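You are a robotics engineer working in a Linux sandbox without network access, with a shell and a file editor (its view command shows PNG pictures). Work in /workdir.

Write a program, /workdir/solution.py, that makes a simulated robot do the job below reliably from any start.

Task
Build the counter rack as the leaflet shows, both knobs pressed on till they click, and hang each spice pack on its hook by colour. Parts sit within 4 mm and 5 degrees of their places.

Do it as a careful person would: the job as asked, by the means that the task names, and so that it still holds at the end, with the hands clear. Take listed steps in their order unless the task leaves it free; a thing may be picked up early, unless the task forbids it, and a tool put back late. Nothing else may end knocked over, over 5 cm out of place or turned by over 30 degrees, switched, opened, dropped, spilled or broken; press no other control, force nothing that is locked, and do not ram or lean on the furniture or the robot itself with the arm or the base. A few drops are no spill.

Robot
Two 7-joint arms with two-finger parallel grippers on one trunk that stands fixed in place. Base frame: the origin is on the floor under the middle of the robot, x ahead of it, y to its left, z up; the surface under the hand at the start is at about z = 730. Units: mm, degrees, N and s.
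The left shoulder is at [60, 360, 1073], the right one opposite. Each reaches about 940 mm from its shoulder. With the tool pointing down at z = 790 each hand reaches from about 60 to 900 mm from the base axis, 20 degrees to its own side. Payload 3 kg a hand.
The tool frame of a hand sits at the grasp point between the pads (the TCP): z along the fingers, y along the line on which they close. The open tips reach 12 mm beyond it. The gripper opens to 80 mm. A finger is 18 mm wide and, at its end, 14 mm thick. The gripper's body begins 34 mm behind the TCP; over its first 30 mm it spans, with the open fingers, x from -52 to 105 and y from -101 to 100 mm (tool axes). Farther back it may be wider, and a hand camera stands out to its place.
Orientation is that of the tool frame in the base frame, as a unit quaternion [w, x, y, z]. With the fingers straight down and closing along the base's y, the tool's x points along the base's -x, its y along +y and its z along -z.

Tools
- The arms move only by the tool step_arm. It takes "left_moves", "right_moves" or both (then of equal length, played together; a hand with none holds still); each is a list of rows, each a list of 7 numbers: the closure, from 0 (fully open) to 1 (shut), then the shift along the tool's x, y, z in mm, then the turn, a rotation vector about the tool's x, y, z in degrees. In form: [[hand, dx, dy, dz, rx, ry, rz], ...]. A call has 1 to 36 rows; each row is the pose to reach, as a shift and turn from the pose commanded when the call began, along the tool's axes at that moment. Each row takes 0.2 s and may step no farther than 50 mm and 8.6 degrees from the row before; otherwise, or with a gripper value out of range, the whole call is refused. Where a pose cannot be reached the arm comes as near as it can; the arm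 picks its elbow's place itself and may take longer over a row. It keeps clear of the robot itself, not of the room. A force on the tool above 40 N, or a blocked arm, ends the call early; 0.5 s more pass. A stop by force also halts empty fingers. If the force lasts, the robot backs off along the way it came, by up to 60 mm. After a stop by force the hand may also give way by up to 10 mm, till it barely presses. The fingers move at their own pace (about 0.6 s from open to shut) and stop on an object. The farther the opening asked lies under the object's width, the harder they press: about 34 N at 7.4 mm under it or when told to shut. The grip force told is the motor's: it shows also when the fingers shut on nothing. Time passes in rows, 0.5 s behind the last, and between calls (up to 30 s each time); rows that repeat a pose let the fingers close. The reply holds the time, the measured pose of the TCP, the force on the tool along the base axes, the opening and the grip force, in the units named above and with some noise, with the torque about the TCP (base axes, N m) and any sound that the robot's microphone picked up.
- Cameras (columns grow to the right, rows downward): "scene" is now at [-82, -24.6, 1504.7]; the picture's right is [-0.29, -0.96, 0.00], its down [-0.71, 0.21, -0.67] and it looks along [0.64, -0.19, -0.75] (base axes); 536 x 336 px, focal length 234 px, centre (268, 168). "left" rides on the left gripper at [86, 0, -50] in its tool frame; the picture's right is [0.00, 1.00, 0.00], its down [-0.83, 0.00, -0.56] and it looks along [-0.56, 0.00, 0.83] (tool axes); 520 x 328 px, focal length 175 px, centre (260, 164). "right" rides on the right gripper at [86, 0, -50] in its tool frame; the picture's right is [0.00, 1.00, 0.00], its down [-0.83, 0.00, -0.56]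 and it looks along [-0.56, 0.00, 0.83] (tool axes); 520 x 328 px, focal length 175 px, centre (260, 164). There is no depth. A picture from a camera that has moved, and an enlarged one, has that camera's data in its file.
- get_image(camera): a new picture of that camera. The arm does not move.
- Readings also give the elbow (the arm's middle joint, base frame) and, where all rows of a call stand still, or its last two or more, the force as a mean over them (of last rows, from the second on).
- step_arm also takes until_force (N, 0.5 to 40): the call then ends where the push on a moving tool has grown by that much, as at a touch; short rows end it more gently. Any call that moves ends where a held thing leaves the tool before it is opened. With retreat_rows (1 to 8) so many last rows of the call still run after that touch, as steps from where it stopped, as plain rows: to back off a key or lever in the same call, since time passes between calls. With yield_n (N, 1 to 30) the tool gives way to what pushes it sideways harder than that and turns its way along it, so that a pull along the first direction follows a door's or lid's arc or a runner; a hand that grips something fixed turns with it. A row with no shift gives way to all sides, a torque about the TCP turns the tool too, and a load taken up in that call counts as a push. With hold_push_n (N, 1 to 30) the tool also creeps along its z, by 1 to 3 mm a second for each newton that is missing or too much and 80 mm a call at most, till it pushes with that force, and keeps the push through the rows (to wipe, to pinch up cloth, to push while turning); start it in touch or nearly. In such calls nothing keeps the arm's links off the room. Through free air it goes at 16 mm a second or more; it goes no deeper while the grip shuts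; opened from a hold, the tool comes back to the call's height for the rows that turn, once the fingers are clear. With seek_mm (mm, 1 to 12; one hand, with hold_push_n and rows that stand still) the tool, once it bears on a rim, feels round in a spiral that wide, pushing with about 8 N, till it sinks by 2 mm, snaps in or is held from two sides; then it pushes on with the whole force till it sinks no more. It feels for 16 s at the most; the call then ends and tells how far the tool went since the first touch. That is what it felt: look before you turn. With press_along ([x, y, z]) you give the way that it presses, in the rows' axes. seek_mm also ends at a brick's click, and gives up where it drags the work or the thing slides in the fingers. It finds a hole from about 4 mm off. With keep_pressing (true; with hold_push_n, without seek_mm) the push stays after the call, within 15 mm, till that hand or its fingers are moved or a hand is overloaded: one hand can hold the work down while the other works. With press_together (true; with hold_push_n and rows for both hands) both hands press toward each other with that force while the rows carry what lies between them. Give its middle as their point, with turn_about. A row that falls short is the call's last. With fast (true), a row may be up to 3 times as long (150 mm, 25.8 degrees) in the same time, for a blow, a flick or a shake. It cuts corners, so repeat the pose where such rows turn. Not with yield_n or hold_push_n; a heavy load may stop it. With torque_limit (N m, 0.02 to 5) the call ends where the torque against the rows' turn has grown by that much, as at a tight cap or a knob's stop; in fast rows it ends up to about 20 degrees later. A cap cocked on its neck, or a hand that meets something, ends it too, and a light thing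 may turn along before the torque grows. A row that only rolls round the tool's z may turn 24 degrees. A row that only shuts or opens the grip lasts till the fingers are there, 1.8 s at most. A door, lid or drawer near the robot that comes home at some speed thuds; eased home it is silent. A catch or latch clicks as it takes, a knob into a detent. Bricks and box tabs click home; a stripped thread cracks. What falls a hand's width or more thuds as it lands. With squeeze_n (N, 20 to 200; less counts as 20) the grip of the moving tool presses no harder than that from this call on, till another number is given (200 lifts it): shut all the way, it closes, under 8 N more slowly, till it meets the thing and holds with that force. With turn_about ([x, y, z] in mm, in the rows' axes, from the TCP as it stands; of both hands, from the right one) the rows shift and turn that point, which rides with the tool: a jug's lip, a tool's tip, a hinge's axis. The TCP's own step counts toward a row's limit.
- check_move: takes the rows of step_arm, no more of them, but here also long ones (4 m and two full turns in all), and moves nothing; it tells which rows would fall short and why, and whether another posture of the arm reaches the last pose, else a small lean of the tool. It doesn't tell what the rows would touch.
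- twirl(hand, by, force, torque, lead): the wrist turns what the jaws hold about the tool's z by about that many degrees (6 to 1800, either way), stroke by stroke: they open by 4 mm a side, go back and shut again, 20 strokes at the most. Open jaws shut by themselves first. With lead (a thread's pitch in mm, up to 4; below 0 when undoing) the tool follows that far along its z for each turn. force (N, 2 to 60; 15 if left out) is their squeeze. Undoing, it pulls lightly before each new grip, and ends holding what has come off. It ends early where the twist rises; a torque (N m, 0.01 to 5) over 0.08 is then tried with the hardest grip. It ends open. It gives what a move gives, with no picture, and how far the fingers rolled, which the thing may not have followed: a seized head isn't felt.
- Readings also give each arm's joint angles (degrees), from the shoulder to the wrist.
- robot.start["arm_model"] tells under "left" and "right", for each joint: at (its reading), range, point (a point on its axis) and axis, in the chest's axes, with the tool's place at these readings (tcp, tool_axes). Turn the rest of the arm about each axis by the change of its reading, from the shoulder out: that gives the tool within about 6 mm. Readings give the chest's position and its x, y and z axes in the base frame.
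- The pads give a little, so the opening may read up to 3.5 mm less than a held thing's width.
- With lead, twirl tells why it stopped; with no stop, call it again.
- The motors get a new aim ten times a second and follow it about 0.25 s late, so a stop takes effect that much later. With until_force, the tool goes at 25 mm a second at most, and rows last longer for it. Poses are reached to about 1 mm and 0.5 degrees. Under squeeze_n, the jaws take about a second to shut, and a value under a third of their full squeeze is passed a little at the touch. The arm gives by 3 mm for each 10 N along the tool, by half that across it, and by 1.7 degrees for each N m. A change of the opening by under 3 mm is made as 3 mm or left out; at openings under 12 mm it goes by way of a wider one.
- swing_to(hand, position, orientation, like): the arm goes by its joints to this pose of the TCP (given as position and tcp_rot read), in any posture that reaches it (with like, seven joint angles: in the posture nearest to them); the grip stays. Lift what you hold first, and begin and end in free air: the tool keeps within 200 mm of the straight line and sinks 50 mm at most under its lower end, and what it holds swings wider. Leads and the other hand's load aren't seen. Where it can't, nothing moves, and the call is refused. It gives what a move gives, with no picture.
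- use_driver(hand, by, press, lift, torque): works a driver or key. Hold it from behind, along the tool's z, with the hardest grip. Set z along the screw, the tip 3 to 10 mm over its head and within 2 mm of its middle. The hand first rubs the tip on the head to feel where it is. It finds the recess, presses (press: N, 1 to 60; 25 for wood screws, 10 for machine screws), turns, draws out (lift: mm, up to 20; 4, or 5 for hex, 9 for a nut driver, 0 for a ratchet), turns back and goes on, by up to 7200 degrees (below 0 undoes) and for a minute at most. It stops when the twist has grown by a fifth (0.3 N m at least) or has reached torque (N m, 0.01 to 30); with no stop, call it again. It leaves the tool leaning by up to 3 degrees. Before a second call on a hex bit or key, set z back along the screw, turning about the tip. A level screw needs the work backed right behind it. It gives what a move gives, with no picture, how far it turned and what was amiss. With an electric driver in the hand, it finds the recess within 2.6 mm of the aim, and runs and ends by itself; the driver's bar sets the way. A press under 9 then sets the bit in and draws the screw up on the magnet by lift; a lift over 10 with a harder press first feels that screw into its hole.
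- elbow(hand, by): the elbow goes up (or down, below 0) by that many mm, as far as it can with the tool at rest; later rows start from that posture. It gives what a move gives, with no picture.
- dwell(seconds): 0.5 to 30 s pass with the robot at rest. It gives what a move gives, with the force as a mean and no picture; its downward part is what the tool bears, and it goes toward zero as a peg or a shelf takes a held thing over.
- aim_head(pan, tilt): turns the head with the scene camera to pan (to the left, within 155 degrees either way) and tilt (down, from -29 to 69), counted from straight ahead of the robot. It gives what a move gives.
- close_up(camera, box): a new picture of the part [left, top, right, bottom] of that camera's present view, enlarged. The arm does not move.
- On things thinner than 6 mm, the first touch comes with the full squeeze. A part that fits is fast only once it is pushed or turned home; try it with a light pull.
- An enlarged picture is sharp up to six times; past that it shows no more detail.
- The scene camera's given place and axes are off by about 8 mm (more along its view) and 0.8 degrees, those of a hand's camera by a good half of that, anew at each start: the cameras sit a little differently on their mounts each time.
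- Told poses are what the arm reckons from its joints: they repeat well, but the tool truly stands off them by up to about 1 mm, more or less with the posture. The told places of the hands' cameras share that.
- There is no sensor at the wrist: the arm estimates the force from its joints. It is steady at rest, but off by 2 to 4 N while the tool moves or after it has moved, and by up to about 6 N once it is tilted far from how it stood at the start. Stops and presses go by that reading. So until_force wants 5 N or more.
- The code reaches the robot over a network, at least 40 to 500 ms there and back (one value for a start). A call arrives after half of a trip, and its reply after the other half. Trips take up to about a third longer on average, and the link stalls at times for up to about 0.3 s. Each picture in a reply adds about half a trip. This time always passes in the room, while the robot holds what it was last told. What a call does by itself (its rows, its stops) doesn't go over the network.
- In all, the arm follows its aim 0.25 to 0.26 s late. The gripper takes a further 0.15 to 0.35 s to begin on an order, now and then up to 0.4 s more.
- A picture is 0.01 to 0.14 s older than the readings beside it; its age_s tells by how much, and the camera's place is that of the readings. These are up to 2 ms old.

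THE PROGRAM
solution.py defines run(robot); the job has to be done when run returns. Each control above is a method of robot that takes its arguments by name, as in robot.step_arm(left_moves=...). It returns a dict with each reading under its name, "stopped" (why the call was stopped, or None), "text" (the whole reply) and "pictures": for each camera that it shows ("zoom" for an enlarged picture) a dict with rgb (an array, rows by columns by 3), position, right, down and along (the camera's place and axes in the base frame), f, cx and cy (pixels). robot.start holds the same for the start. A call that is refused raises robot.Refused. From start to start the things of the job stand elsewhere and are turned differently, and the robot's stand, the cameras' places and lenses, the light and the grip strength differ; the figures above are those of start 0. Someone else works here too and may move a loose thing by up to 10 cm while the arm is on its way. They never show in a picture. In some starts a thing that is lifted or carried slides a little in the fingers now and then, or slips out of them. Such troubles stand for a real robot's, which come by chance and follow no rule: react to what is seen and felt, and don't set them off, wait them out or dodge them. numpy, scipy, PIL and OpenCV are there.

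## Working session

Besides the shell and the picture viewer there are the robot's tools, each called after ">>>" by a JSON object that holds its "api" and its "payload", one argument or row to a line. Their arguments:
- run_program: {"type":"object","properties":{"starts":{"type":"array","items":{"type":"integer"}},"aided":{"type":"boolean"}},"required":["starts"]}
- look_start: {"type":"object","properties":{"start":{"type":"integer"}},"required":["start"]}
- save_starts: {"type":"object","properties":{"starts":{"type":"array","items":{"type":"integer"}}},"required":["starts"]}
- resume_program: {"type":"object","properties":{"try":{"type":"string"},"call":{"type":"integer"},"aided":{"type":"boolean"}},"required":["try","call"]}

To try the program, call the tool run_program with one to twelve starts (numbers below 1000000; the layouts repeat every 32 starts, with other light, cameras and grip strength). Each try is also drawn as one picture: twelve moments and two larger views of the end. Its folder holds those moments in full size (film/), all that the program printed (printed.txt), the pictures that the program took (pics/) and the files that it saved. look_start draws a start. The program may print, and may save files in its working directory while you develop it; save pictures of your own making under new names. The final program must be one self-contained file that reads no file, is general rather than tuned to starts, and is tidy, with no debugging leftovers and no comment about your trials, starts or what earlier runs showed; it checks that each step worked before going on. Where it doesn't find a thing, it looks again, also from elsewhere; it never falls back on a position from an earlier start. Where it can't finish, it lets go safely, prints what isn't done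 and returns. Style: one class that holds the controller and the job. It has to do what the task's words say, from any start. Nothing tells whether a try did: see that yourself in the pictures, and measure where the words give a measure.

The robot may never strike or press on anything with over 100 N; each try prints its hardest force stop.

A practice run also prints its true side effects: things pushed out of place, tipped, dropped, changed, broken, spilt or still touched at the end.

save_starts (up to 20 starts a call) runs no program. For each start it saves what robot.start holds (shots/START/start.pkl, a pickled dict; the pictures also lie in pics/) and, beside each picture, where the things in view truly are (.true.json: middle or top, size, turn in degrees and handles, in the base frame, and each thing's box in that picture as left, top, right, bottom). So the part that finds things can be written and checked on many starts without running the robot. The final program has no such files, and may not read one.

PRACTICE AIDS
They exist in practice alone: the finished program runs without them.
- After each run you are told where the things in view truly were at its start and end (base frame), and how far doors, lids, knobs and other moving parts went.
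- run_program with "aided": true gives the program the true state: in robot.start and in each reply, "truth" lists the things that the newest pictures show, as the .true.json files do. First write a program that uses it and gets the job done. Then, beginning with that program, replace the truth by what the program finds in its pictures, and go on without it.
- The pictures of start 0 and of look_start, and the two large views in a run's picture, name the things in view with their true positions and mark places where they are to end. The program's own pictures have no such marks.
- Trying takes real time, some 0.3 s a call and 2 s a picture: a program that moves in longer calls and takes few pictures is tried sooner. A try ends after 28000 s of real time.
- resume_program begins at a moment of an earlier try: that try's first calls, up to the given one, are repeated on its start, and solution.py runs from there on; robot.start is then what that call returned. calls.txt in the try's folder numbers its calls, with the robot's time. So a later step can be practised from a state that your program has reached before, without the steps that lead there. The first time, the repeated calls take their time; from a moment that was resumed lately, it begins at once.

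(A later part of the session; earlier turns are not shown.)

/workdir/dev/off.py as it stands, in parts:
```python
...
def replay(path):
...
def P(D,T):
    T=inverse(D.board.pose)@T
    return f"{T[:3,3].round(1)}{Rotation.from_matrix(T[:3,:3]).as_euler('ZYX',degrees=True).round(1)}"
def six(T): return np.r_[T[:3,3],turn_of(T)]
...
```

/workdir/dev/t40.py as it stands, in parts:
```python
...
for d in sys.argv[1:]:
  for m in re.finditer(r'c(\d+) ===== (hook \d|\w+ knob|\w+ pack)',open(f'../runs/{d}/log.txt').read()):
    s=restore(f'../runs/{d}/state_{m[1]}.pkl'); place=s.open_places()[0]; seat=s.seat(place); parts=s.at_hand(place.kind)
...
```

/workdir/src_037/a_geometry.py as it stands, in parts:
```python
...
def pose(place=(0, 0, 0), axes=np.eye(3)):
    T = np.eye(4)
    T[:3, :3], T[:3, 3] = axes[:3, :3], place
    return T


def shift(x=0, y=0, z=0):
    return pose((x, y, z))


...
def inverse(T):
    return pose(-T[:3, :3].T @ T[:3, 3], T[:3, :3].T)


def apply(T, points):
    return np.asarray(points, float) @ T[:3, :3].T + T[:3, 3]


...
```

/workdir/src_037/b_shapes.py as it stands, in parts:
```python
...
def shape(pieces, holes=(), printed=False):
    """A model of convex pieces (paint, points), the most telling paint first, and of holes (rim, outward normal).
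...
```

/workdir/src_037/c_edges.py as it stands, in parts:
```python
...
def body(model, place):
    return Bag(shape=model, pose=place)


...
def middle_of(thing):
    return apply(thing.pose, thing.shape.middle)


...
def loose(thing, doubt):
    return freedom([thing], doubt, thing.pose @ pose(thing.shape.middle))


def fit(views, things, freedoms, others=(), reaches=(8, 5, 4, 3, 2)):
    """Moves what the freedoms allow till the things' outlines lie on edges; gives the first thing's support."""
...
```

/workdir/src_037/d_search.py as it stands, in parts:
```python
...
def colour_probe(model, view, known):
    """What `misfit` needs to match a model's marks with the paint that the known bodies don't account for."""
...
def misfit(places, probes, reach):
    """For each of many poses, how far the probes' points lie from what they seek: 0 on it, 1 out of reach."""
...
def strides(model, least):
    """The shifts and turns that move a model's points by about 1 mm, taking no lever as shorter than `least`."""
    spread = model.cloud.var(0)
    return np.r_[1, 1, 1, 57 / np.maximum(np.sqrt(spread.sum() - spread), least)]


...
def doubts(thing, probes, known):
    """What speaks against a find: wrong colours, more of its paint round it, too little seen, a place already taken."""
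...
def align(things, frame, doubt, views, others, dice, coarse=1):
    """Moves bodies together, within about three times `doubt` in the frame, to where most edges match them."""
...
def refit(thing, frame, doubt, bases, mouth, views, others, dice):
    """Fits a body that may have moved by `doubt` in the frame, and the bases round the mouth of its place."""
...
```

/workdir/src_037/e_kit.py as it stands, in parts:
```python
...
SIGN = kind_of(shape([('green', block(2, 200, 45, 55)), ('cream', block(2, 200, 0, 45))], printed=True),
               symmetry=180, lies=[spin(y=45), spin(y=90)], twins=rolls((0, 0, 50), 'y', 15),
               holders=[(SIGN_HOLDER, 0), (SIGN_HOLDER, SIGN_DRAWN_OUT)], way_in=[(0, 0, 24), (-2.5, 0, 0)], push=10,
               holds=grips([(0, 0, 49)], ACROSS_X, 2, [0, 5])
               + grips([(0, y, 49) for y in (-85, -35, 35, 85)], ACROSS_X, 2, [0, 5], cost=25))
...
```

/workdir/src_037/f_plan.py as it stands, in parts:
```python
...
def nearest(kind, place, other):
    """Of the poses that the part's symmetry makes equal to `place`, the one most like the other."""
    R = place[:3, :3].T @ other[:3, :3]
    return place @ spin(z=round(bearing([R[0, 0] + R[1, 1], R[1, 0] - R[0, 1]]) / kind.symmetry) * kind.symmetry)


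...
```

View /workdir/runs/037_start225/film.png

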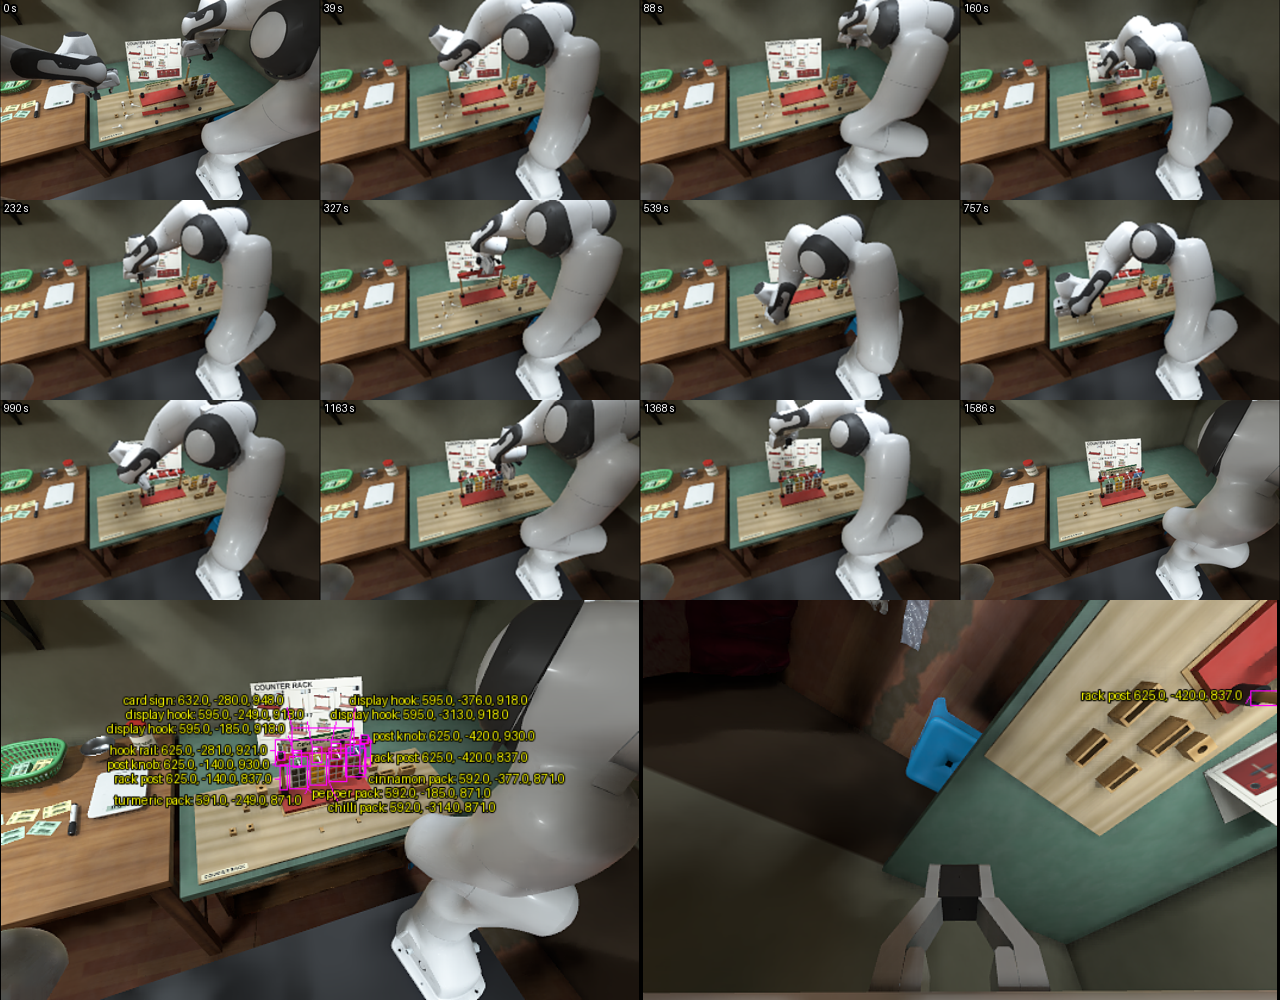

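```bash
cd /workdir && grep -n "def misplacement" -A16 src/*.py; grep -n "def hangs" -A10 src/*.py; grep -n "SIGN" src/e_kit.py; sed -n '/^def search/,$p' src/d_search.py; python mont.py /tmp/m.png 1 1 runs/037_start225/d091_measure.jpg runs/037_start225/d098_locate.jpg; python -c "
from PIL import Image; print(Image.open('/tmp/m.png').size)"
```

```text
src/f_plan.py:83:def misplacement(part, seat):
src/f_plan.py-84-    """How far a part is from a seat, in shares of its slack."""
src/f_plan.py-85-    middle = pose(part.shape.middle)
src/f_plan.py-86-    error = inverse(nearest(part.kind, seat, part.pose) @ middle) @ part.pose @ middle
src/f_plan.py-87-    return length(np.array([error[:3, 3], turn_of(error)]) / part.kind.slack).max()
src/f_plan.py-88-
src/f_plan.py-89-
src/f_plan.py-90-def hangs(part, seat):
src/f_plan.py-91-    """Whether a pack is anywhere on the hook of its seat."""
src/f_plan.py-92-    eyelet = part.kind.bearing * UP
src/f_plan.py-93-    return eyelet.any() and (np.abs(apply(inverse(seat) @ part.pose, eyelet) - eyelet) < (38, 12, 12)).all()
src/f_plan.py-94-
src/f_plan.py-95-
src/f_plan.py-96-def equals(kind, place):
src/f_plan.py-97-    """Poses that the part's symmetry makes equal to `place`; a round part's first has its y level."""
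src/f_plan.py-98-    if kind.symmetry == 1:
src/f_plan.py-99-        place = place @ spin(z=bearing(place[2, :2]))
src/f_plan.py:90:def hangs(part, seat):
src/f_plan.py-91-    """Whether a pack is anywhere on the hook of its seat."""
src/f_plan.py-92-    eyelet = part.kind.bearing * UP
src/f_plan.py-93-    return eyelet.any() and (np.abs(apply(inverse(seat) @ part.pose, eyelet) - eyelet) < (38, 12, 12)).all()
src/f_plan.py-94-
src/f_plan.py-95-
src/f_plan.py-96-def equals(kind, place):
src/f_plan.py-97-    """Poses that the part's symmetry makes equal to `place`; a round part's first has its y level."""
src/f_plan.py-98-    if kind.symmetry == 1:
src/f_plan.py-99-        place = place @ spin(z=bearing(place[2, :2]))
src/f_plan.py-100-    return np.array([place @ spin(z=a) for a in range(0, 360, max(kind.symmetry, 15))])
9:SIGN_HOLDER, SIGN_DRAWN_OUT = 107.5, -158
17:              + [('wood', block(10, 14, 0, 12, SIGN_HOLDER, 70 * s)) for s in SIDES])
108:SIGN = kind_of(shape([('green', block(2, 200, 45, 55)), ('cream', block(2, 200, 0, 45))], printed=True),
110:               holders=[(SIGN_HOLDER, 0), (SIGN_HOLDER, SIGN_DRAWN_OUT)], way_in=[(0, 0, 24), (-2.5, 0, 0)], push=10,
129:    return [*posts, rail, *knobs, *inner_first, *packs, place('sign', SIGN, (9, 0, 0), rail)]
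def search(kind, views, known, zone, dice, hints=()):
    """The body of this kind that best explains what the views show in the zone, with its `score`."""
    model = kind.shape
    probes = [colour_probe(model, view, known) for view in views]
    crowded = crowding(model, probes, zone)

    def astray(places):
        lowest = (places[:, 2, :3] @ model.marks.T).min(1) + places[:, 2, 3] - zone.floor
        middles = (places @ np.r_[model.middle, 1])[:, :3]
        x, y, _ = apply(inverse(zone.board), middles).T
        on_leaflet = (x > 150) & (np.abs(y) < 285)
        away = on_leaflet | (length((middles - zone.middle)[:, :2]) > zone.radius)
        return away + (-lowest).clip(0) ** 2 / 2500 + (lowest - 18).clip(0, 40) / 500

    def cost(places, reach):
        return misfit(places, probes, reach) + astray(places) + 0.8 * crowded(places)

    def rated(place, roam):
        thing = body(model, place)
        if roam:
            align([thing], place @ pose(model.middle), 1.5 * strides(model, 6), views, known, dice)
        thing.score = fit(views, [thing], [loose(thing, (3, 6))], known, reaches=(6, 4, 3, 2))
        thing.score -= astray(thing.pose[None])[0] + doubts(thing, probes, known)
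        return thing

    def best_of(places, roam=False, fading=0.15):
        found.extend(rated(place, roam) for place in places
                     if misfit(place[None], probes, 5)[0] + astray(place[None])[0] < 0.47 + fading * model.printed)
        return max(found, key=lambda thing: thing.score)

    found = [Bag(score=-1)]
    best = best_of(hints, fading=0.35)
    if best.score < SURE:
        places = np.concatenate([guesses(kind, probe, zone, dice) for probe in probes])
        best = best_of(winnow(kind, places, cost, dice) if len(places) else [])
    if 0.1 < best.score < CLEAR:
        core = model.solids[0].corners.mean(0)
        best = best_of([pose(apply(best.pose, core)) @ spin(z=yaw) @ lie @ pose(-core)
                        for lie in kind.lies for yaw in np.arange(dice.uniform(0, 30), 360, 30)])
    if best.score > 0:
        best = best_of([best.pose @ twin for twin in kind.twins])
        best = best_of([best.pose] * 2, roam=True)
    return best


def align(things, frame, doubt, views, others, dice, coarse=1):
    """Moves bodies together, within about three times `doubt` in the frame, to where most edges match them."""
    hulls = hulls_of([*others, *things])
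    probes = [edge_probe(thing, frame, view, hulls) for thing, view in product(things, views)]
    probes = [probe for probe in probes if len(probe.points)]
    if not probes:
        return
    doubt = np.repeat(doubt, 6 // len(doubt))

    def cost(places):
        moves = inverse(frame) @ places
        sixes = np.c_[moves[:, :3, 3], 57 * moves[:, [2, 0, 1], [1, 2, 0]]]
        return misfit(places, probes, reach * coarse) + 0.012 * length(sixes / doubt)

    places, reach = frame @ nudges(dice.normal(size=(2000, 6)) * doubt * np.linspace(0, 2, 2000)[:, None]), 3
    costs = cost(places)
    for reach, count in ((3, 40), (2, 15), (1.2, 5)):
        best = places[np.argsort(costs)[:count]]
        places, costs = climb(best, cost, np.eye(4), doubt * reach / 12, 400 // count, dice)
    for thing in things:
        thing.pose = places[costs.argmin()] @ np.linalg.solve(frame, thing.pose)


def refit(thing, frame, doubt, bases, mouth, views, others, dice):
    """Fits a body that may have moved by `doubt` in the frame, and the bases round the mouth of its place."""
    ghosts = [body(base.shape, base.pose) for base in bases]
    freedoms = [freedom([thing], doubt, frame)]
    if ghosts:
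        freedoms.append(freedom(ghosts, (1.3, 0.15), mouth))
        align(ghosts, mouth, (1.5, 0.15), views, [*others, thing], dice)
        if ghosts[0].shape.radius < 100:
            freedoms.append(loose(ghosts[0], (0.5, 50 / ghosts[0].shape.radius)))
    align([thing], frame, doubt, views, others + ghosts, dice)
    share = fit(views, [thing, *ghosts], freedoms, others, reaches=(5, 4, 3, 2))
    return Bag(share=share, pose=thing.pose, base=ghosts[0].pose if ghosts else None)


(2080, 656)
```

View /tmp/m.png

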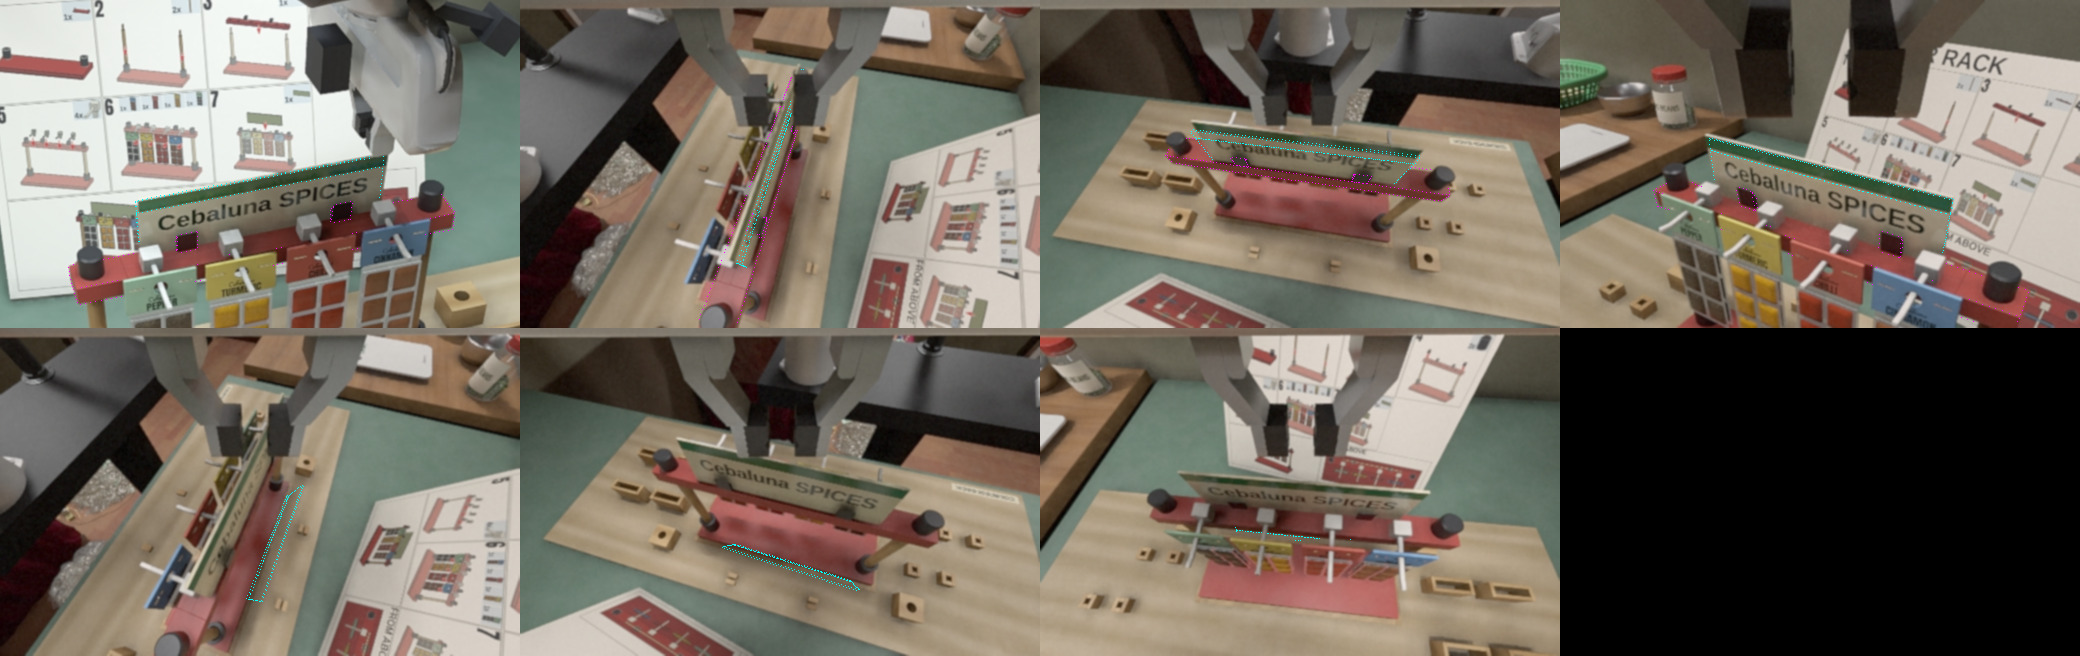

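```bash
cd /workdir && cat dev/off.py; grep -n "def measure" -B2 -A22 dev/debug.py; grep -n "def locate\|def best_find\|def dump\|def draw" -A14 dev/debug.py | head -80; ls -t dev | head; sed -n 105,112p src/e_kit.py; grep -n "SURE\b.*=" src/*.py | head -3
```

```text
import glob,pickle,time,sys,os
os.environ.setdefault('OPENBLAS_NUM_THREADS','1')
for _f in sorted(glob.glob('/workdir/src/*.py')): exec(compile(open(_f).read(),_f,'exec'))
np.set_printoptions(precision=2,suppress=True,linewidth=170)
MOUNT0=pose([86,0,-50],np.array([[0,-.8285,-.56],[1,0,0],[0,-.56,.8285]]))
from functools import lru_cache
@lru_cache(None)
def hs(w): return Bag(solids=[solid('x',box(*b.T)) for b in hand_boxes(w)[:8]])
def mk(d,mount=MOUNT0):
    v=view_of(d['pic'],d['tool']@mount,[body(hs(round(d['w'])),d['tool'])]); v.tag=d['tag']; v.tool=d['tool']; v.d=d; return v
def draw(view,things,others=(),gam=0.7):
    im=np.uint8(255*(view.image.clip(0,255)/255)**gam)
    for k,t in enumerate(things):
        o=outline(t,view,hulls_of([*others,*things]),2)
        for p in o.pixels: x,y=np.round(p).astype(int); im[y,x]=[(0,255,255),(255,0,255),(0,255,0),(0,0,255)][k%4]
    return im
def mont(ims,path='/tmp/a.png',cols=3,rot=True,sc=1):
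    from PIL import Image
    ims=[i[::-1,::-1] if rot else i for i in ims]
    h=max(i.shape[0] for i in ims);w=max(i.shape[1] for i in ims)
    M=np.zeros((h*((len(ims)+cols-1)//cols),w*cols,3),np.uint8)
    for k,i in enumerate(ims): M[k//cols*h:k//cols*h+i.shape[0],k%cols*w:k%cols*w+i.shape[1]]=i if i.ndim==3 else i[...,None]
    if sc!=1: M=cv2.resize(M,None,fx=sc,fy=sc,interpolation=cv2.INTER_AREA if sc<1 else cv2.INTER_CUBIC)
    Image.fromarray(M).save(path)
def load(s):
    D=pickle.load(open(f'/workdir/data/c{s}.pkl','rb')); O=D[0]['O']
    V=[mk(d) for d in D if d['tag']=='cal']; foot=body(FOOT,pose(O+[2,-2,1]))
    m=freedom(V,(4,0.6))
    fit(V,[foot],[m,freedom([foot],(20,20,20,.1,.1,3))],reaches=(14,12,8,5,4,3,2,2))
    return D,O,foot,MOUNT0@m.moved,V
STARTS=(3,5,6,7,8,12,15)
KINDS=dict(zip(['foot','post','rail','knob','hook','sign','pepper','turmeric','chilli','cinnamon'],[FOOT,POST,RAIL,KNOB,HOOK,SIGN,*PACKS]))
MODELS={k:v.shape for k,v in KINDS.items()}; MODELS['board']=BOARD
def replay(path):
    D=Bag(**pickle.load(open(path,'rb'))); V=[]
    for d in D.views:
        rgb=cv2.imdecode(d['png'],1)
        v=view_of(dict(rgb=rgb,f=d['f'],cx=d['centre'][0]+.5,cy=d['centre'][1]+.5),d['pose'],[screen(c,p) for c,p in d['cover']],d['doubt'])
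        v.camera=d['camera']; v.rgb=rgb; v.paints=paints_in(v,D.tints[v.camera]); V.append(v)
    D.views=V; names=[n for n,p in D.bodies]; D.bodies=[body(MODELS[n],p) for n,p in D.bodies]
    for n,b in zip(names,D.bodies): b.name=n; b.kind=KINDS.get(n)
    D.board=[b for b in D.bodies if b.name=='board'][0]
    if hasattr(D,'zone'): D.zone.board=D.board.pose
    return D
def P(D,T):
    T=inverse(D.board.pose)@T
    return f"{T[:3,3].round(1)}{Rotation.from_matrix(T[:3,:3]).as_euler('ZYX',degrees=True).round(1)}"
def six(T): return np.r_[T[:3,3],turn_of(T)]
def show(D,things,others=None):
    return [draw(v,things,D.bodies if others is None else others)[::(1 if v.camera=='scene' else -1),::(1 if v.camera=='scene' else -1)] for v in D.views]
def restore(path):
    st=pickle.load(open(path,'rb')); s=RackBuilder.__new__(RackBuilder)
    s.dice=np.random.default_rng(1); s.arms=st['arms']; s.held=s.grip=None; s.main='right'
    s.foot=body(FOOT.shape,st['foot']); s.board=body(BOARD,st['board']); s.places=leaflet(s.foot)
    s.parts=[Bag(kind=p.kind,shape=p.kind.shape) for p in s.places]
    s.mounts,s.tints,s.hand,s.opening=(st[k] for k in ('mounts','tints','hand','opening'))
    for p,x in zip(s.parts,st['parts']): p.pose,p.last,p.tries=x
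    for pl,k in zip(s.places,st['places']): pl.part=s.parts[k[0]] if k else None
    return s
def TP(s,T):
    T=inverse(s.board.pose)@T; l,y=lean_and_yaw(T); return f"{T[:3,3].round(1)} y{y:.0f} l{l[:2].round()}"
def PL(s,p): return f'{p.cost:.0f} '+(f'{p.hand} w{p.grip.width} {TP(s,p.take.tool)} {p.take.opening} {p.take.cost:.0f} -> {TP(s,p.give.tool)} {p.give.opening} {p.give.cost:.0f}' if p.cost<np.inf else '')
27:def dump(name, views, bodies, **more):
28-    pickle.dump(dict(views=[dict(png=cv2.imencode('.png', v.rgb)[1], **{k: x for k, x in vars(v).items() if k not in ('image', 'edges', 'paints', 'rgb', 'cover')}, cover=[([s.corners for s in c.shape.solids], c.pose) for c in v.cover]) for v in views],
29-                     bodies=[(SHAPES[id(b.shape)], b.pose) for b in bodies], tints=_S.me.tints, **more), open(f'{name}.pkl', 'wb'))
30-def wrapm(name):
31-    def deco(f):
32-        old = getattr(RackBuilder, name); setattr(RackBuilder, name, lambda self, *a, **k: f(old, self, *a, **k))
33-    return deco
34-def wrapf(name):
35-    def deco(f):
36-        old = globals()[name]; globals()[name] = lambda *a, **k: f(old, *a, **k)
37-    return deco
38-@wrapf('view_of')
39-def _(old, pic, *a):
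40-    v = old(pic, *a); v.rgb = np.asarray(pic['rgb']); return v
41-@wrapm('shoot')
t40.py
debug.py
t39.py
t36.py
t38.py
t37.py
t35.py
t24b.py
t34.py
off.py
                 + grips([(0, 0, 75), (0, 0, 45)], ACROSS_Y, 52, [8, 12, 15], cost=40))
         for colour in PACK_COLOURS]

SIGN = kind_of(shape([('green', block(2, 200, 45, 55)), ('cream', block(2, 200, 0, 45))], printed=True),
               symmetry=180, lies=[spin(y=45), spin(y=90)], twins=rolls((0, 0, 50), 'y', 15),
               holders=[(SIGN_HOLDER, 0), (SIGN_HOLDER, SIGN_DRAWN_OUT)], way_in=[(0, 0, 24), (-2.5, 0, 0)], push=10,
               holds=grips([(0, 0, 49)], ACROSS_X, 2, [0, 5])
               + grips([(0, y, 49) for y in (-85, -35, 35, 85)], ACROSS_X, 2, [0, 5], cost=25))
src/d_search.py:3:FAINT, LIKELY, CLEAR, SURE = 0.3, 0.4, 0.5, 0.72
```

```bash
cd /workdir && sed -n 41,100p dev/debug.py | cut -c1-330; cat dev/t36.py dev/t35.py | cut -c1-300; grep -n "slack" src/*.py; sed -n '/^def doubts/,/^def search/p' src/d_search.py; grep -h "offset sign" runs/03[67]_*/log.txt | cut -d' ' -f5- | tail -70
```

```text
@wrapm('shoot')
def _(old, s, cam, *a, **k):
    _S.calls += 1; v = old(s, cam, *a, **k); v.camera = cam; return v
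@wrapm('order')
def _(old, s, control, **k):
    _S.calls += 1
    try: old(s, control, **k)
    finally:
        r = s.reply; heard = r['text'].partition('heard')[2].split('\n')[0]
        if 'leant' in r['text']: _S.events.append('LEANT'); L('LEANT', r['text'][r['text'].index('leant') - 20:][:70], TP(s.tool()))
        if r['stopped'] or heard : L('   ', control, k.get('by', ''), (r['stopped'] or '')[:70], heard, r[s.hand + '_wrist_force'], TP(s.tool()))
@wrapf('fit')
def _(old, views, things, freedoms, others=(), *a, **k):
    q = old(views, things, freedoms, others, *a, **k); _S.fit = (views, things, others); return q
@wrapm('look')
def _(old, s, zone, *a, **k):
    _S.views = old(s, zone, *a, **k); zone.views = _S.views; return _S.views
@wrapm('calibrate')
def _(old, s, cam, views, *f):
    b = s.mounts[cam]
    try: old(s, cam, views, *f)
    finally: L('calibrate', cam, len(views), six(inverse(b) @ s.mounts[cam]), six(s.foot.pose), np.multiply(100, s.tints.get(cam, 0)))
@wrapm('find_foot')
def _(old, s):
    old(s); L('foot', six(s.foot.pose))
@wrapf('search')
def _(old, kind, views, known, zone, dice, hints=()):
    f = old(kind, views, known, zone, dice, hints); _S.found = f
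    if f.score > .2: L('  search', NAMES[id(kind)], f'{f.score:.2f}', P(f.pose))
    return f
@wrapm('survey')
def _(old, s, zones, *a):
    K = [body(b.shape, b.pose) for b in s.known()]; old(s, zones, *a)
    for zone in zones: V = vars(zone).pop('views'); n = sheet('survey', V, s.known()[1:], [s.board]); dump(n, V, K, zone=zone)
    L('survey', n, apply(inverse(s.board.pose), zone.middle), 'missing', [NAMES[id(p.kind)] for p in s.parts if p.pose is None])
@wrapm('locate')
def _(old, s, part, h):
    zone = s.zone(apply(h, part.shape.middle), part.shape.radius + 25); _S.found = None; keep = _S.views
    try: return old(s, part, h)
    finally:
        if _S.found:
            n = sheet('locate', _S.views, [_S.found] if _S.found.score > -1 else [], s.known(part)); dump(n, _S.views, s.known(part), zone=zone, kind=NAMES[id(part.kind)], hint=h); L('locate', n, NAMES[id(part.kind)])
        _S.views = keep
@wrapm('lose')
def _(old, s, part):
    L('  lose', NAMES[id(part.kind)], P(part.pose)); old(s, part)
@wrapf('refit')
def _(old, *a):
    r = old(*a); _S.fits.append((r, _S.fit)); return r
@wrapm('measure')
def _(old, s, part, place=None, views=None):
    b = part.pose; _S.fits = []; q, base = old(s, part, place, views); _S.fit = [f for r, f in _S.fits if r.pose is part.pose][0]; n = sheet('measure', *_S.fit); bases = [x.part for x in place.bases] if place else []
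    dump(n, _S.fit[0], [body(part.shape, b), *bases, *_S.fit[2]], nb=len(bases), tool=s.tool(), held=part is s.held, result=part.pose)
    F = s.tool() if part is s.held else pose(middle_of(part)); M = pose(apply(bases[0].pose, place.seat)) if place else None
    L('  measure', n, f'{q:.2f}', [round(100 * r.share) for r, f in _S.fits][1:], len(_S.fit[0]), 'hand' if part is s.held else 'free', six(inverse(F) @ part.pose @ inverse(b) @ F), 'base', six(inverse(M) @ base @ inverse(bases[0].pose) @ M) if place else '')
    return q, base
@wrapm('offset')
def _(old, s, place, *a):
    o = old(s, place, *a); p = place.part; m = pose(p.shape.middle); L('  offset', place.name, f'{o:.2f}', six(inverse(nearest(p.kind, s.seat(place), p.pose) @ m) @ p.pose @ m)); return o
@wrapm('plan')
from off import *
s=restore('../runs/034_start203/state_224.pkl'); part=s.at_hand(KNOB)[0]; print(P(s,part.pose))
def rk(s,part):
    sp=s.space(part)
    return raking(part,s.arms,sp,s.known(part),s.dice)
for k in range(3):
    t=time.time(); p=rk(s,part); print(p.cost,time.time()-t)
    if p.cost<np.inf: print(p.hand,TP(s,p.take.tool),TP(s,p.end),p.take.opening,p.take.cost)
from off import *
# chains of lay-downs till upright
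for st in ['034_start200/state_307','034_start200/state_323','034_start206/state_424','034_start206/state_489','034_start209/state_276','034_start209/state_354']:
    s=restore(f'../runs/{st}.pkl'); place=s.open_places()[0]; seat=s.seat(place)
    part=max(s.at_hand(HOOK),key=lambda p: angle(p.pose[:3,2],UP)); print(st,P(s,part.pose))
    for part.tries in (1,2,3,4):
        t=time.time(); p=s.plan(part); part.pose=p.give.tool@inverse(p.grip.tool); print('   ',part.tries,PL(s,p),P(s,part.pose),round(time.time()-t,1))
        if part.pose[2,2]>.8: break
src/e_kit.py:39:            play=1.0, push=8, bearing=0, slack=(4, 4, 4, 5, 5, 5)):
src/e_kit.py:47:    slack: the shifts and turns by which it may look off its place and yet be home.
src/e_kit.py:51:               bearing=bearing, slack=np.reshape(slack, (2, 3)))
src/e_kit.py:80:               way_in=[(0, 0, 14), (0, 0, 0)], push=26, slack=(8, 8, 8, 20, 20, 20),
src/e_kit.py:90:               way_in=[(0, 0, 17), (0, 0, 0)], play=0.35, push=6, slack=(8, 8, 6, 15, 15, 15),
src/e_kit.py:103:                 slack=(5.5, 4, 10, 5, 5, 5),
src/f_plan.py:84:    """How far a part is from a seat, in shares of its slack."""
src/f_plan.py:87:    return length(np.array([error[:3, 3], turn_of(error)]) / part.kind.slack).max()
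src/g_job.py:425:        """Measures how far the place's part is from its seat, in shares of its slack; infinite if it is not seen."""
def doubts(thing, probes, known):
    """What speaks against a find: wrong colours, more of its paint round it, too little seen, a place already taken."""
    marks, hulls = apply(thing.pose, thing.shape.marks), hulls_of(known)
    wrong, seen = [np.full(8, 0.5)], 0
    for probe in probes:
        view = probe.view
        column, row = padded_pixels(view, marks)
        off = (probe.maps[probe.layers, row, column] - 1.0) * project(view, marks)[1] / view.f - 0.5
        telling = not thing.shape.printed or abs(unit(apply(inverse(thing.pose), view.pose[:3, 3]))[0]) > 0.45
        wrong.append((off / 3).clip(0, 1)[(probe.ceiling[row, column] == 1) & telling | (np.abs(off) < 2)])
        seen += outline(thing, view, hulls).share
    return (np.concatenate(wrong).mean() + 0.6 * np.mean([spill(thing, probe) for probe in probes])
            + 0.6 * max(0, 0.9 - seen) + 1.5 * max(0, sunk(marks[:30], hulls).mean() - 0.12))


def search(kind, views, known, zone, dice, hints=()):
offset sign 0.66 [-0.3 -0.3 -2.6 -0.1 -1.5 -0.2]
offset sign 0.48 [-1.   0.2 -1.2 -0.  -2.4 -0.1]
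offset sign 0.67 [-2.5  0.4 -0.6  0.1 -3.3  0.4]
offset sign 0.66 [-1.5 -0.  -1.3  0.1 -3.3  0.1]
offset sign 0.60 [-1.  -0.1 -2.2 -0.1 -0.4  0.1]
offset sign 0.40 [-1.1 -0.1 -1.1  0.  -2.   0.2]
offset sign 0.63 [-1.2 -0.3 -2.2  0.  -0.9 -0.1]
offset sign 0.89 [-1.5  0.1 -1.1  0.  -4.4  0. ]
offset sign 0.79 [-1.6  0.1 -2.7  0.1 -1.5  0. ]
offset sign 0.91 [-2.2  0.2 -1.2 -0.  -4.6 -0. ]
offset sign 0.70 [-1.2  0.6 -2.4  0.1 -0.7  0. ]
offset sign 0.60 [-1.5  0.7 -1.5 -0.  -3.  -0. ]
offset sign 0.87 [-3.2  1.1 -0.9  0.2  1.4  0.3]
offset sign 0.60 [-2.   0.8 -1.  -0.  -1.1  0.2]
offset sign 0.49 [-1.1  0.7 -1.4 -0.  -2.4  0.2]
offset sign 0.64 [-1.   0.2 -2.4 -0.   0.  -0.1]
offset sign 0.50 [-1.   0.6 -1.1  0.  -2.5 -0. ]
offset sign 0.91 [-3.6  0.5 -0.3  0.   0.2  0.1]
offset sign 0.55 [-1.5 -0.  -1.   0.  -2.8  0.1]
offset sign 0.76 [-0.6  0.2 -0.8 -0.  -3.8  0.1]
offset sign 0.61 [-1.9  0.2 -0.9  0.  -3.   0.2]
offset sign 0.49 [-1.   0.1 -0.9 -0.  -2.5 -0. ]
offset sign 0.77 [ 0.5  0.6 -3.   0.2 -1.9  0.3]
offset sign 0.79 [-2.7  1.3 -1.1 -0.  -0.7 -0.1]
offset sign 0.54 [-1.3  1.2 -1.2  0.  -1.5  0. ]
offset sign 0.61 [-1.1 -0.4 -2.1 -0.   0.5  0.1]
offset sign 0.43 [-1.   0.3 -1.   0.1 -2.1  0.2]
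offset sign 0.63 [-2.2  0.2 -1.2 -0.   0.9 -0. ]
offset sign 0.48 [-1.4  0.1 -1.3  0.1 -1.5  0.1]
offset sign 0.58 [-1.2  0.  -2.   0.1 -0.7 -0. ]
offset sign 0.58 [-1.2  0.5 -1.2  0.1 -2.9 -0. ]
offset sign 0.71 [-1.   0.3 -2.7 -0.   0.1  0.1]
offset sign 0.45 [-1.2  0.6 -1.2  0.1 -2.2  0. ]
offset sign 0.69 [-1.8  0.1 -2.1 -0.1  0.7 -0.2]
offset sign 0.62 [-1.6  0.  -1.3  0.1 -3.1 -0. ]
offset sign 0.69 [-1.4 -0.1 -2.3 -0.1 -1.  -0.2]
offset sign 0.60 [-1.8  0.3 -1.5  0.2 -2.5  0.1]
offset sign 0.82 [-0.6 -0.6 -3.2  0.5  0.3  0.6]
offset sign 1.22 [ 1.3  0.8 -4.6  0.4  1.8  0.4]
offset sign 0.59 [-2.1  0.  -0.9  0.  -0.1 -0.1]
offset sign 0.47 [-1.3  0.5 -1.3 -0.  -1.6 -0. ]
offset sign 0.48 [-1.6  0.1 -0.9 -0.  -2.4 -0.3]
offset sign 0.53 [-1.   0.3 -1.   0.  -2.6 -0. ]
offset sign 0.51 [-1.5  0.9 -1.1  0.  -1.  -0.1]
offset sign 0.50 [-1.2  0.8 -1.4  0.  -1.6  0.2]
offset sign 0.61 [-1.1  0.1 -2.2 -0.  -0.   0. ]
offset sign 0.48 [-0.9  0.6 -0.9  0.  -2.4  0. ]
offset sign 0.65 [-1.4  0.2 -2.2  0.  -0.6 -0.2]
offset sign 0.96 [-1.1  0.7 -1.3 -0.  -4.8 -0. ]
offset sign 0.72 [-1.   0.4 -1.3  0.1 -3.6  0.1]
offset sign 0.67 [-1.5 -0.2 -2.2  0.1 -0.2 -0. ]
offset sign 0.49 [-1.5 -0.1 -1.2 -0.  -0.8  0. ]
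offset sign 0.74 [-1.7  0.1 -2.4 -0.  -0.9 -0.1]
offset sign 0.43 [-1.   0.3 -1.3 -0.1 -2.2 -0. ]
```

```bash
cd /workdir && sed -n 56,131p src/e_kit.py; ls; ls runs | head -40 | tr '\n' ' '
```

```text
               twins=rolls((0, 0, 0), 'z', 180))

POST = kind_of(shape([('wood', lathe((7, 0), (7, 160))), ('wood', lathe((4, 160), (4, 183), (1.4, 187)))]),
               symmetry=1, lies=[spin(y=90), spin(y=85), spin(y=95)], twins=rolls((0, 0, 93), 'y', 180),
               holders=POST_HOLDERS, way_in=[(0, 0, 47), (0, 0, 0)], push=10,
               holds=grips([(0, 0, 157)], ACROSS_Y, 14, [0])
               + grips([(0, 0, 145), (0, 0, 115), (0, 0, 85)], ACROSS_Y, 14, [4, 7, 10, 13], cost=8))

RAIL = kind_of(shape([('red', block(28, 312, -16, 0))]
                     + [('black', np.array([(9 + leaf * x, 64 * s + y, z) for y in (-8, 8)
                                            for x, z in ((1.7, 0), (5, 0), (1.7, 10), (6.3, 18.3))]))
                        for s, leaf in product(SIDES, SIDES)],
                     [(ring(4.65, z, 0, 140 * s), way * UP) for s in SIDES for z, way in ((0, 1), (-16, -1))]
                     + [(ring(6.22, 0, -5, y, corners=4), UP) for y in HOOK_HOLES]),
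               lies=[spin(y=a) for a in (0, 25, -25, 90, -90, 180)], steady=35,
               twins=[spin(z=a) @ roll for a in (0, 180) for roll in rolls((0, 0, -8), 'y', 30)],
               way_in=[(0, 0, 33), (0, 0, 0)], push=10,
               holds=grips([(0, 0, -8)], ACROSS_X, 28, [5.5, 8])
               + grips([(0, 30, -8), (0, -30, -8)], ACROSS_X, 28, [5.5, 8], cost=25)
               + grips([(0, 100, -8), (0, -100, -8)], ACROSS_X, 28, [5.5], cost=60, firm=False)
               + grips([(0, 0, -8)], ACROSS_Z, 16, [4, 10], cost=30))

KNOB = kind_of(shape([('black', lathe((10, 0), (10, 17.8), (8.8, 19)))], [(ring(4.4, 0), -UP)]),
               symmetry=1, lies=[spin(y=90), spin(y=180)], steady=25,
               way_in=[(0, 0, 14), (0, 0, 0)], push=26, slack=(8, 8, 8, 20, 20, 20),
               twins=rolls((0, 0, 9.5), 'y', 90) + rolls((0, 0, 9.5), 'x', 90)[1::2],
               holds=grips([(0, 0, 9.5)], ACROSS_Y, 20, [5.5, 8]))

HOOK = kind_of(shape([('white', rounded(block(11.6, 13.6, 1.2, 13.8), 1.2)),
                      ('white', rounded(box((-45.5, -4), (-1, 1), (6.2, 8.2)), 1)),
                      ('white', rounded(np.r_[block(0, 2, 6.2, 8.2, -45), block(0, 2, 8.7, 10.7, -54.3)], 1)),
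                      ('cream', rounded(block(6.4, 6.4, -13.2, 2), 0.8))]),
               rest=spin(y=-22), steady=3, lies=[np.eye(4), spin(x=90), spin(x=-90), spin(x=180), spin(y=90)],
               twins=rolls((0, 0, 7), 'x', 18), holders=[(x, y, 15.5) for x, y in HOOK_HOLDERS],
               way_in=[(0, 0, 17), (0, 0, 0)], play=0.35, push=6, slack=(8, 8, 6, 15, 15, 15),
               holds=grips([(0, 0, 7.5)], ACROSS_Y, 16, [7, 10])
               + grips([(-3.5, 0, 7.5)], ACROSS_Y, 16, [7, 10], cost=10)
               + grips([(-7, 0, 7.5)], ACROSS_Y, 16, [7, 10], cost=25)
               + grips([(0, 0, 7.2)], ACROSS_X, 14, [15.6], cost=40, firm=False)
               + grips([(-22, 0, 7), (-36, 0, 7)], ACROSS_Y, 4, [3, 6], cost=50, firm=False)
               + grips([(-22, 0, 7), (-36, 0, 7)], ACROSS_Z, 4, [3, 6], cost=50, firm=False))

PACKS = [kind_of(shape([(colour, block(2.4, 56, 91, 125)),
                        ('film', np.r_[block(5.2, 52, 0, 91), block(10, 42, 5, 86)])],
                       [(ring(5.9, 1.2 * s, 112.5)[:, ::-1], np.array([s, 0, 0])) for s in SIDES]),
                 symmetry=180, lies=[spin(y=90), spin(y=90), spin(y=45), spin(x=90)], holders=PACK_HOLDERS,
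                 way_in=[(-37, 0, 6.4), (-29, 0, 6.2), (-20, 0, 3.9), (0, 0, 3), (0, 0, 0)], push=0, bearing=116.3,
                 slack=(5.5, 4, 10, 5, 5, 5),
                 holds=grips([(0, 19, 125), (0, -19, 125)], ACROSS_X, 2.4, [0])
                 + grips([(0, 0, 75), (0, 0, 45)], ACROSS_Y, 52, [8, 12, 15], cost=40))
         for colour in PACK_COLOURS]

SIGN = kind_of(shape([('green', block(2, 200, 45, 55)), ('cream', block(2, 200, 0, 45))], printed=True),
               symmetry=180, lies=[spin(y=45), spin(y=90)], twins=rolls((0, 0, 50), 'y', 15),
               holders=[(SIGN_HOLDER, 0), (SIGN_HOLDER, SIGN_DRAWN_OUT)], way_in=[(0, 0, 24), (-2.5, 0, 0)], push=10,
               holds=grips([(0, 0, 49)], ACROSS_X, 2, [0, 5])
               + grips([(0, y, 49) for y in (-85, -35, 35, 85)], ACROSS_X, 2, [0, 5], cost=25))


def leaflet(foot):
    """The places in the leaflet's order. Each has its `seat` on the first of its `bases`, by which it is aimed at."""
    def place(name, kind, seat, *bases):
        return Bag(name=name, kind=kind, seat=np.array(seat, float), bases=bases, part=None)

    ground = Bag(part=foot)
    ends = ('left', 'right')
    posts = [place(f'{end} post', POST, (27.5, 140 * s, 4), ground) for end, s in zip(ends, SIDES)]
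    rail = place('rail', RAIL, (27.5, 0, 180), ground, *posts)
    knobs = [place(f'{end} knob', KNOB, (0, 0, 177), post, rail) for end, post in zip(ends, posts)]
    hooks = [place(f'hook {k + 1}', HOOK, (-5, y, 0), rail) for k, y in enumerate(HOOK_HOLES)]
    packs = [place(f'{colour} pack', kind, (-25.5, 0, 7.2), hook, rail)
             for colour, kind, hook in zip(PACK_COLOURS, PACKS, hooks)]
    inner_first = sorted(hooks, key=lambda hook: abs(hook.seat[1]))
    return [*posts, rail, *knobs, *inner_first, *packs, place('sign', SIGN, (9, 0, 0), rail)]


__pycache__
data
dev
log.txt
mk.sh
mont.py
pics
runs
shots
solution.py
src
src_014
src_028
src_032
src_034
src_036
src_037
start0
sub.py
tr.py
002_start0 003_start0 004_start0 005_start0 005_start1 005_start2 005_start3 006_start5 007_start12 007_start15 007_start3 007_start6 007_start7 007_start8 008_start0 009_start0 010_start0 011_start0 012_start0 013_start0 013_start3 013_start5 014_start0 014_start3 014_start5 014_start6 014_start7 014_start8 015_start8 016_start0 016_start15 016_start7 016_start8 017_start7 018_start7 019_start7 020_start7 021_start7 022_start1 022_start11 
```

```bash
cd /workdir/dev && export PYTHONWARNINGS=ignore && cat > t41.py <<'E'
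from off import *
import re
dice=np.random.default_rng(0)
def meas(D,mode):
    part=D.bodies[0]; bases=D.bodies[1:1+D.nb]; others=D.bodies[1+D.nb:]; mouth=apply(bases[0].pose,(9,0,0))
    def fitted(start,frame,doubt): return refit(body(part.shape,start),frame,doubt,bases,pose(mouth),D.views,others,dice)
    best=fitted(part.pose,pose(middle_of(part)),(1.5,1.5,1.5,*[min(2.5,100/part.shape.radius)]*3))
    d=[(0.5,9,0.5,0.2,0.5,0.2),(1,9,1.5,0.2,2,0.2)][mode]
    slid=[fitted(best.pose@shift(y=y),best.pose,d) for y in range(-45,46,18)]
    best=max(best,*slid,key=lambda f:f.share+.025*(f is best))
    seat=pose(apply(best.base,(9,0,0)),D.board.pose); m=pose(part.shape.middle)
    return f"{best.share:.2f} {six(inverse(nearest(SIGN,seat,best.pose)@m)@best.pose@m).round(1)}"
for d in sys.argv[1:]:
    for m in re.finditer(r'measure (d\d+) .*free.*\n.*offset sign',open(f'../runs/{d}/log.txt').read()):
        D=replay(glob.glob(f'../runs/{d}/{m[1]}*.pkl')[0]); print(d[-3:],m[1],len(D.views),meas(D,0),'|',meas(D,1),flush=True)
E
cat > t42.py <<'E'
from off import *
dice=np.random.default_rng(0)
D=replay(glob.glob('../runs/037_start225/d098*.pkl')[0]); print(P(D,D.hint))
known=D.bodies; probes=[colour_probe(SIGN.shape,v,known) for v in D.views]
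print('misfit',misfit(D.hint[None],probes,5))
for roam in (0,1,1,1,1):
    t=body(SIGN.shape,D.hint)
    if roam: align([t], D.hint @ pose(SIGN.shape.middle), 1.5 * strides(SIGN.shape, 6), D.views, known, dice)
    q=fit(D.views,[t],[loose(t,(3,6))],known,reaches=(6,4,3,2)); print(roam,round(q,2),round(doubts(t,probes,known),2),P(D,t.pose))
E
python t42.py; (timeout 500 python t41.py 037_start225 037_start220 037_start221 037_start222 037_start223 037_start229 > /tmp/a.txt 2>&1 & timeout 500 python t41.py 036_start20{0,1,6,9} 036_start21{2,3,4} > /tmp/b.txt 2>&1; wait; cat /tmp/a.txt /tmp/b.txt)
```

```text
[ 38.    0.9 174.5][0.4 1.8 0.4]
misfit [0.52]
0 0.46 0.24 [ 47.3   1.7 173.3][ 0.4 -8.7  1.7]
1 0.71 0.25 [ 31.8   1.3 172.1][-0.2  1.7  0.1]
1 0.85 0.11 [ 36.3   0.7 178.8][-0.3 -8.5  0.2]
1 0.71 0.26 [ 31.6   1.1 172.2][-0.2  2.   0.1]
1 0.7 0.29 [ 30.7   1.  172.8][-0.2  3.3  0.2]
225 d090 2 0.82 [-4.5  1.  -0.4 -0.   1.1 -0.1] | 0.80 [-1.4 -0.1 -2.3 -0.1 -0.7 -0.1]
225 d091 4 0.76 [ 1.4  0.7 -4.7  0.4  1.6  0.4] | 0.89 [-1.7  0.4 -0.9  0.1 -5.3 -0.1]
225 d108 2 0.88 [-2.1  0.  -0.9  0.1 -0.2 -0.1] | 0.88 [-2.2  0.  -0.9  0.1  0.  -0.1]
225 d115 4 0.88 [-1.3  0.4 -1.3 -0.  -1.7  0. ] | 0.88 [-1.3  0.4 -1.3 -0.  -1.7 -0. ]
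220 d077 2 0.86 [-2.2  0.2 -1.2 -0.   0.9 -0. ] | 0.86 [-2.2  0.2 -1.2  0.   0.7 -0. ]
220 d084 4 0.91 [-1.6 -0.  -1.3  0.1 -0.9  0.1] | 0.91 [-1.4  0.  -1.3  0.1 -1.5  0.1]
221 d075 2 0.82 [-1.2  0.  -2.   0.1 -0.8 -0. ] | 0.89 [-1.7  0.3 -0.7  0.1 -3.7 -0.1]
221 d082 4 0.89 [-1.3  0.5 -1.2  0.1 -2.5 -0.1] | 0.89 [-1.3  0.5 -1.2  0.1 -2.7 -0. ]
222 d092 2 0.83 [-1.   0.2 -2.6 -0.   0.1  0.1] | 0.92 [-1.8  0.6 -1.1  0.  -2.7  0.2]
222 d099 4 0.92 [-1.2  0.6 -1.2  0.1 -2.4 -0. ] | 0.92 [-1.2  0.6 -1.3  0.1 -2.4 -0. ]
223 d086 2 0.82 [-0.7 -0.  -2.6  0.3 -0.6  0.3] | 0.79 [-1.8  0.1 -2.  -0.1  0.6 -0.2]
223 d093 4 0.90 [-1.6  0.  -1.2  0.1 -3.2 -0. ] | 0.89 [-1.7  0.  -1.3  0.1 -2.9 -0. ]
229 d079 2 0.84 [-1.4  0.2 -2.2  0.  -0.7 -0.1] | 0.93 [-1.9  0.6 -1.   0.1 -3.9 -0.1]
229 d086 4 0.93 [-0.9  0.7 -1.2 -0.  -5.2 -0. ] | 0.93 [-0.9  0.7 -1.2 -0.  -5.3 -0. ]
229 d087 4 0.92 [-0.8  0.4 -1.3  0.1 -4.2  0.1] | 0.93 [-1.   0.4 -1.3  0.1 -3.6  0.1]
200 d082 2 0.79 [-0.3 -0.3 -2.6 -0.1 -1.4 -0.2] | 0.91 [-2.1  0.5 -0.8  0.  -2.9 -0.1]
200 d089 4 0.88 [-1.1  0.2 -1.2 -0.  -2.4 -0.1] | 0.88 [-1.1  0.2 -1.2 -0.  -2.2 -0.1]
201 d088 2 0.86 [-3.4  0.5 -0.5  0.  -1.2  0.3] | 0.87 [-3.1  0.5 -0.5  0.  -1.9  0.4]
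201 d096 4 0.87 [-1.5 -0.  -1.3  0.1 -3.3  0.1] | 0.87 [-1.5 -0.  -1.3  0.1 -3.3  0.1]
206 d110 2 0.81 [-1.  -0.1 -2.2 -0.1 -0.3  0.1] | 0.82 [-1.  -0.1 -2.1 -0.1 -0.4  0.1]
206 d117 4 0.87 [-1.2 -0.1 -1.1  0.  -1.9  0.2] | 0.87 [-1.2 -0.1 -1.1  0.1 -1.9  0.2]
209 d091 2 0.84 [-1.2 -0.3 -2.2  0.  -0.9 -0.1] | 0.92 [-1.8 -0.1 -0.7  0.2 -5.3  0.2]
209 d098 4 0.90 [-1.3  0.1 -1.1 -0.  -4.8  0. ] | 0.89 [-1.4  0.1 -1.1 -0.  -4.7  0. ]
212 d079 2 0.72 [-1.5  0.1 -2.7  0.  -1.8 -0. ] | 0.72 [-1.5  0.1 -2.8  0.  -1.8 -0. ]
212 d080 4 0.90 [-2.2  0.2 -1.3 -0.  -4.6 -0. ] | 0.90 [-2.2  0.2 -1.2 -0.  -4.6 -0.1]
212 d091 2 0.82 [-1.3  0.6 -2.4  0.1 -0.4  0. ] | 0.81 [-1.2  0.5 -2.4  0.1 -0.8  0. ]
212 d098 4 0.90 [-1.5  0.7 -1.6 -0.  -3.  -0. ] | 0.89 [-1.5  0.7 -1.5 -0.1 -3.  -0. ]
213 d090 2 0.86 [-3.2  1.1 -0.9  0.2  1.4  0.3] | 0.86 [-3.3  1.1 -0.9  0.2  1.4  0.3]
213 d091 4 0.89 [-1.8  0.8 -1.  -0.  -1.8  0.2] | 0.89 [-1.8  0.8 -0.9 -0.  -2.1  0.2]
213 d098 4 0.88 [-1.1  0.7 -1.4 -0.  -2.5  0.3] | 0.88 [-1.1  0.7 -1.4 -0.1 -2.4  0.3]
214 d088 2 0.81 [-1.   0.2 -2.4 -0.  -0.  -0.1] | 0.81 [-1.   0.2 -2.3 -0.   0.1 -0.1]
214 d095 4 0.90 [-1.1  0.5 -1.1 -0.  -2.3 -0. ] | 0.90 [-1.   0.5 -1.1 -0.  -2.4 -0. ]
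```

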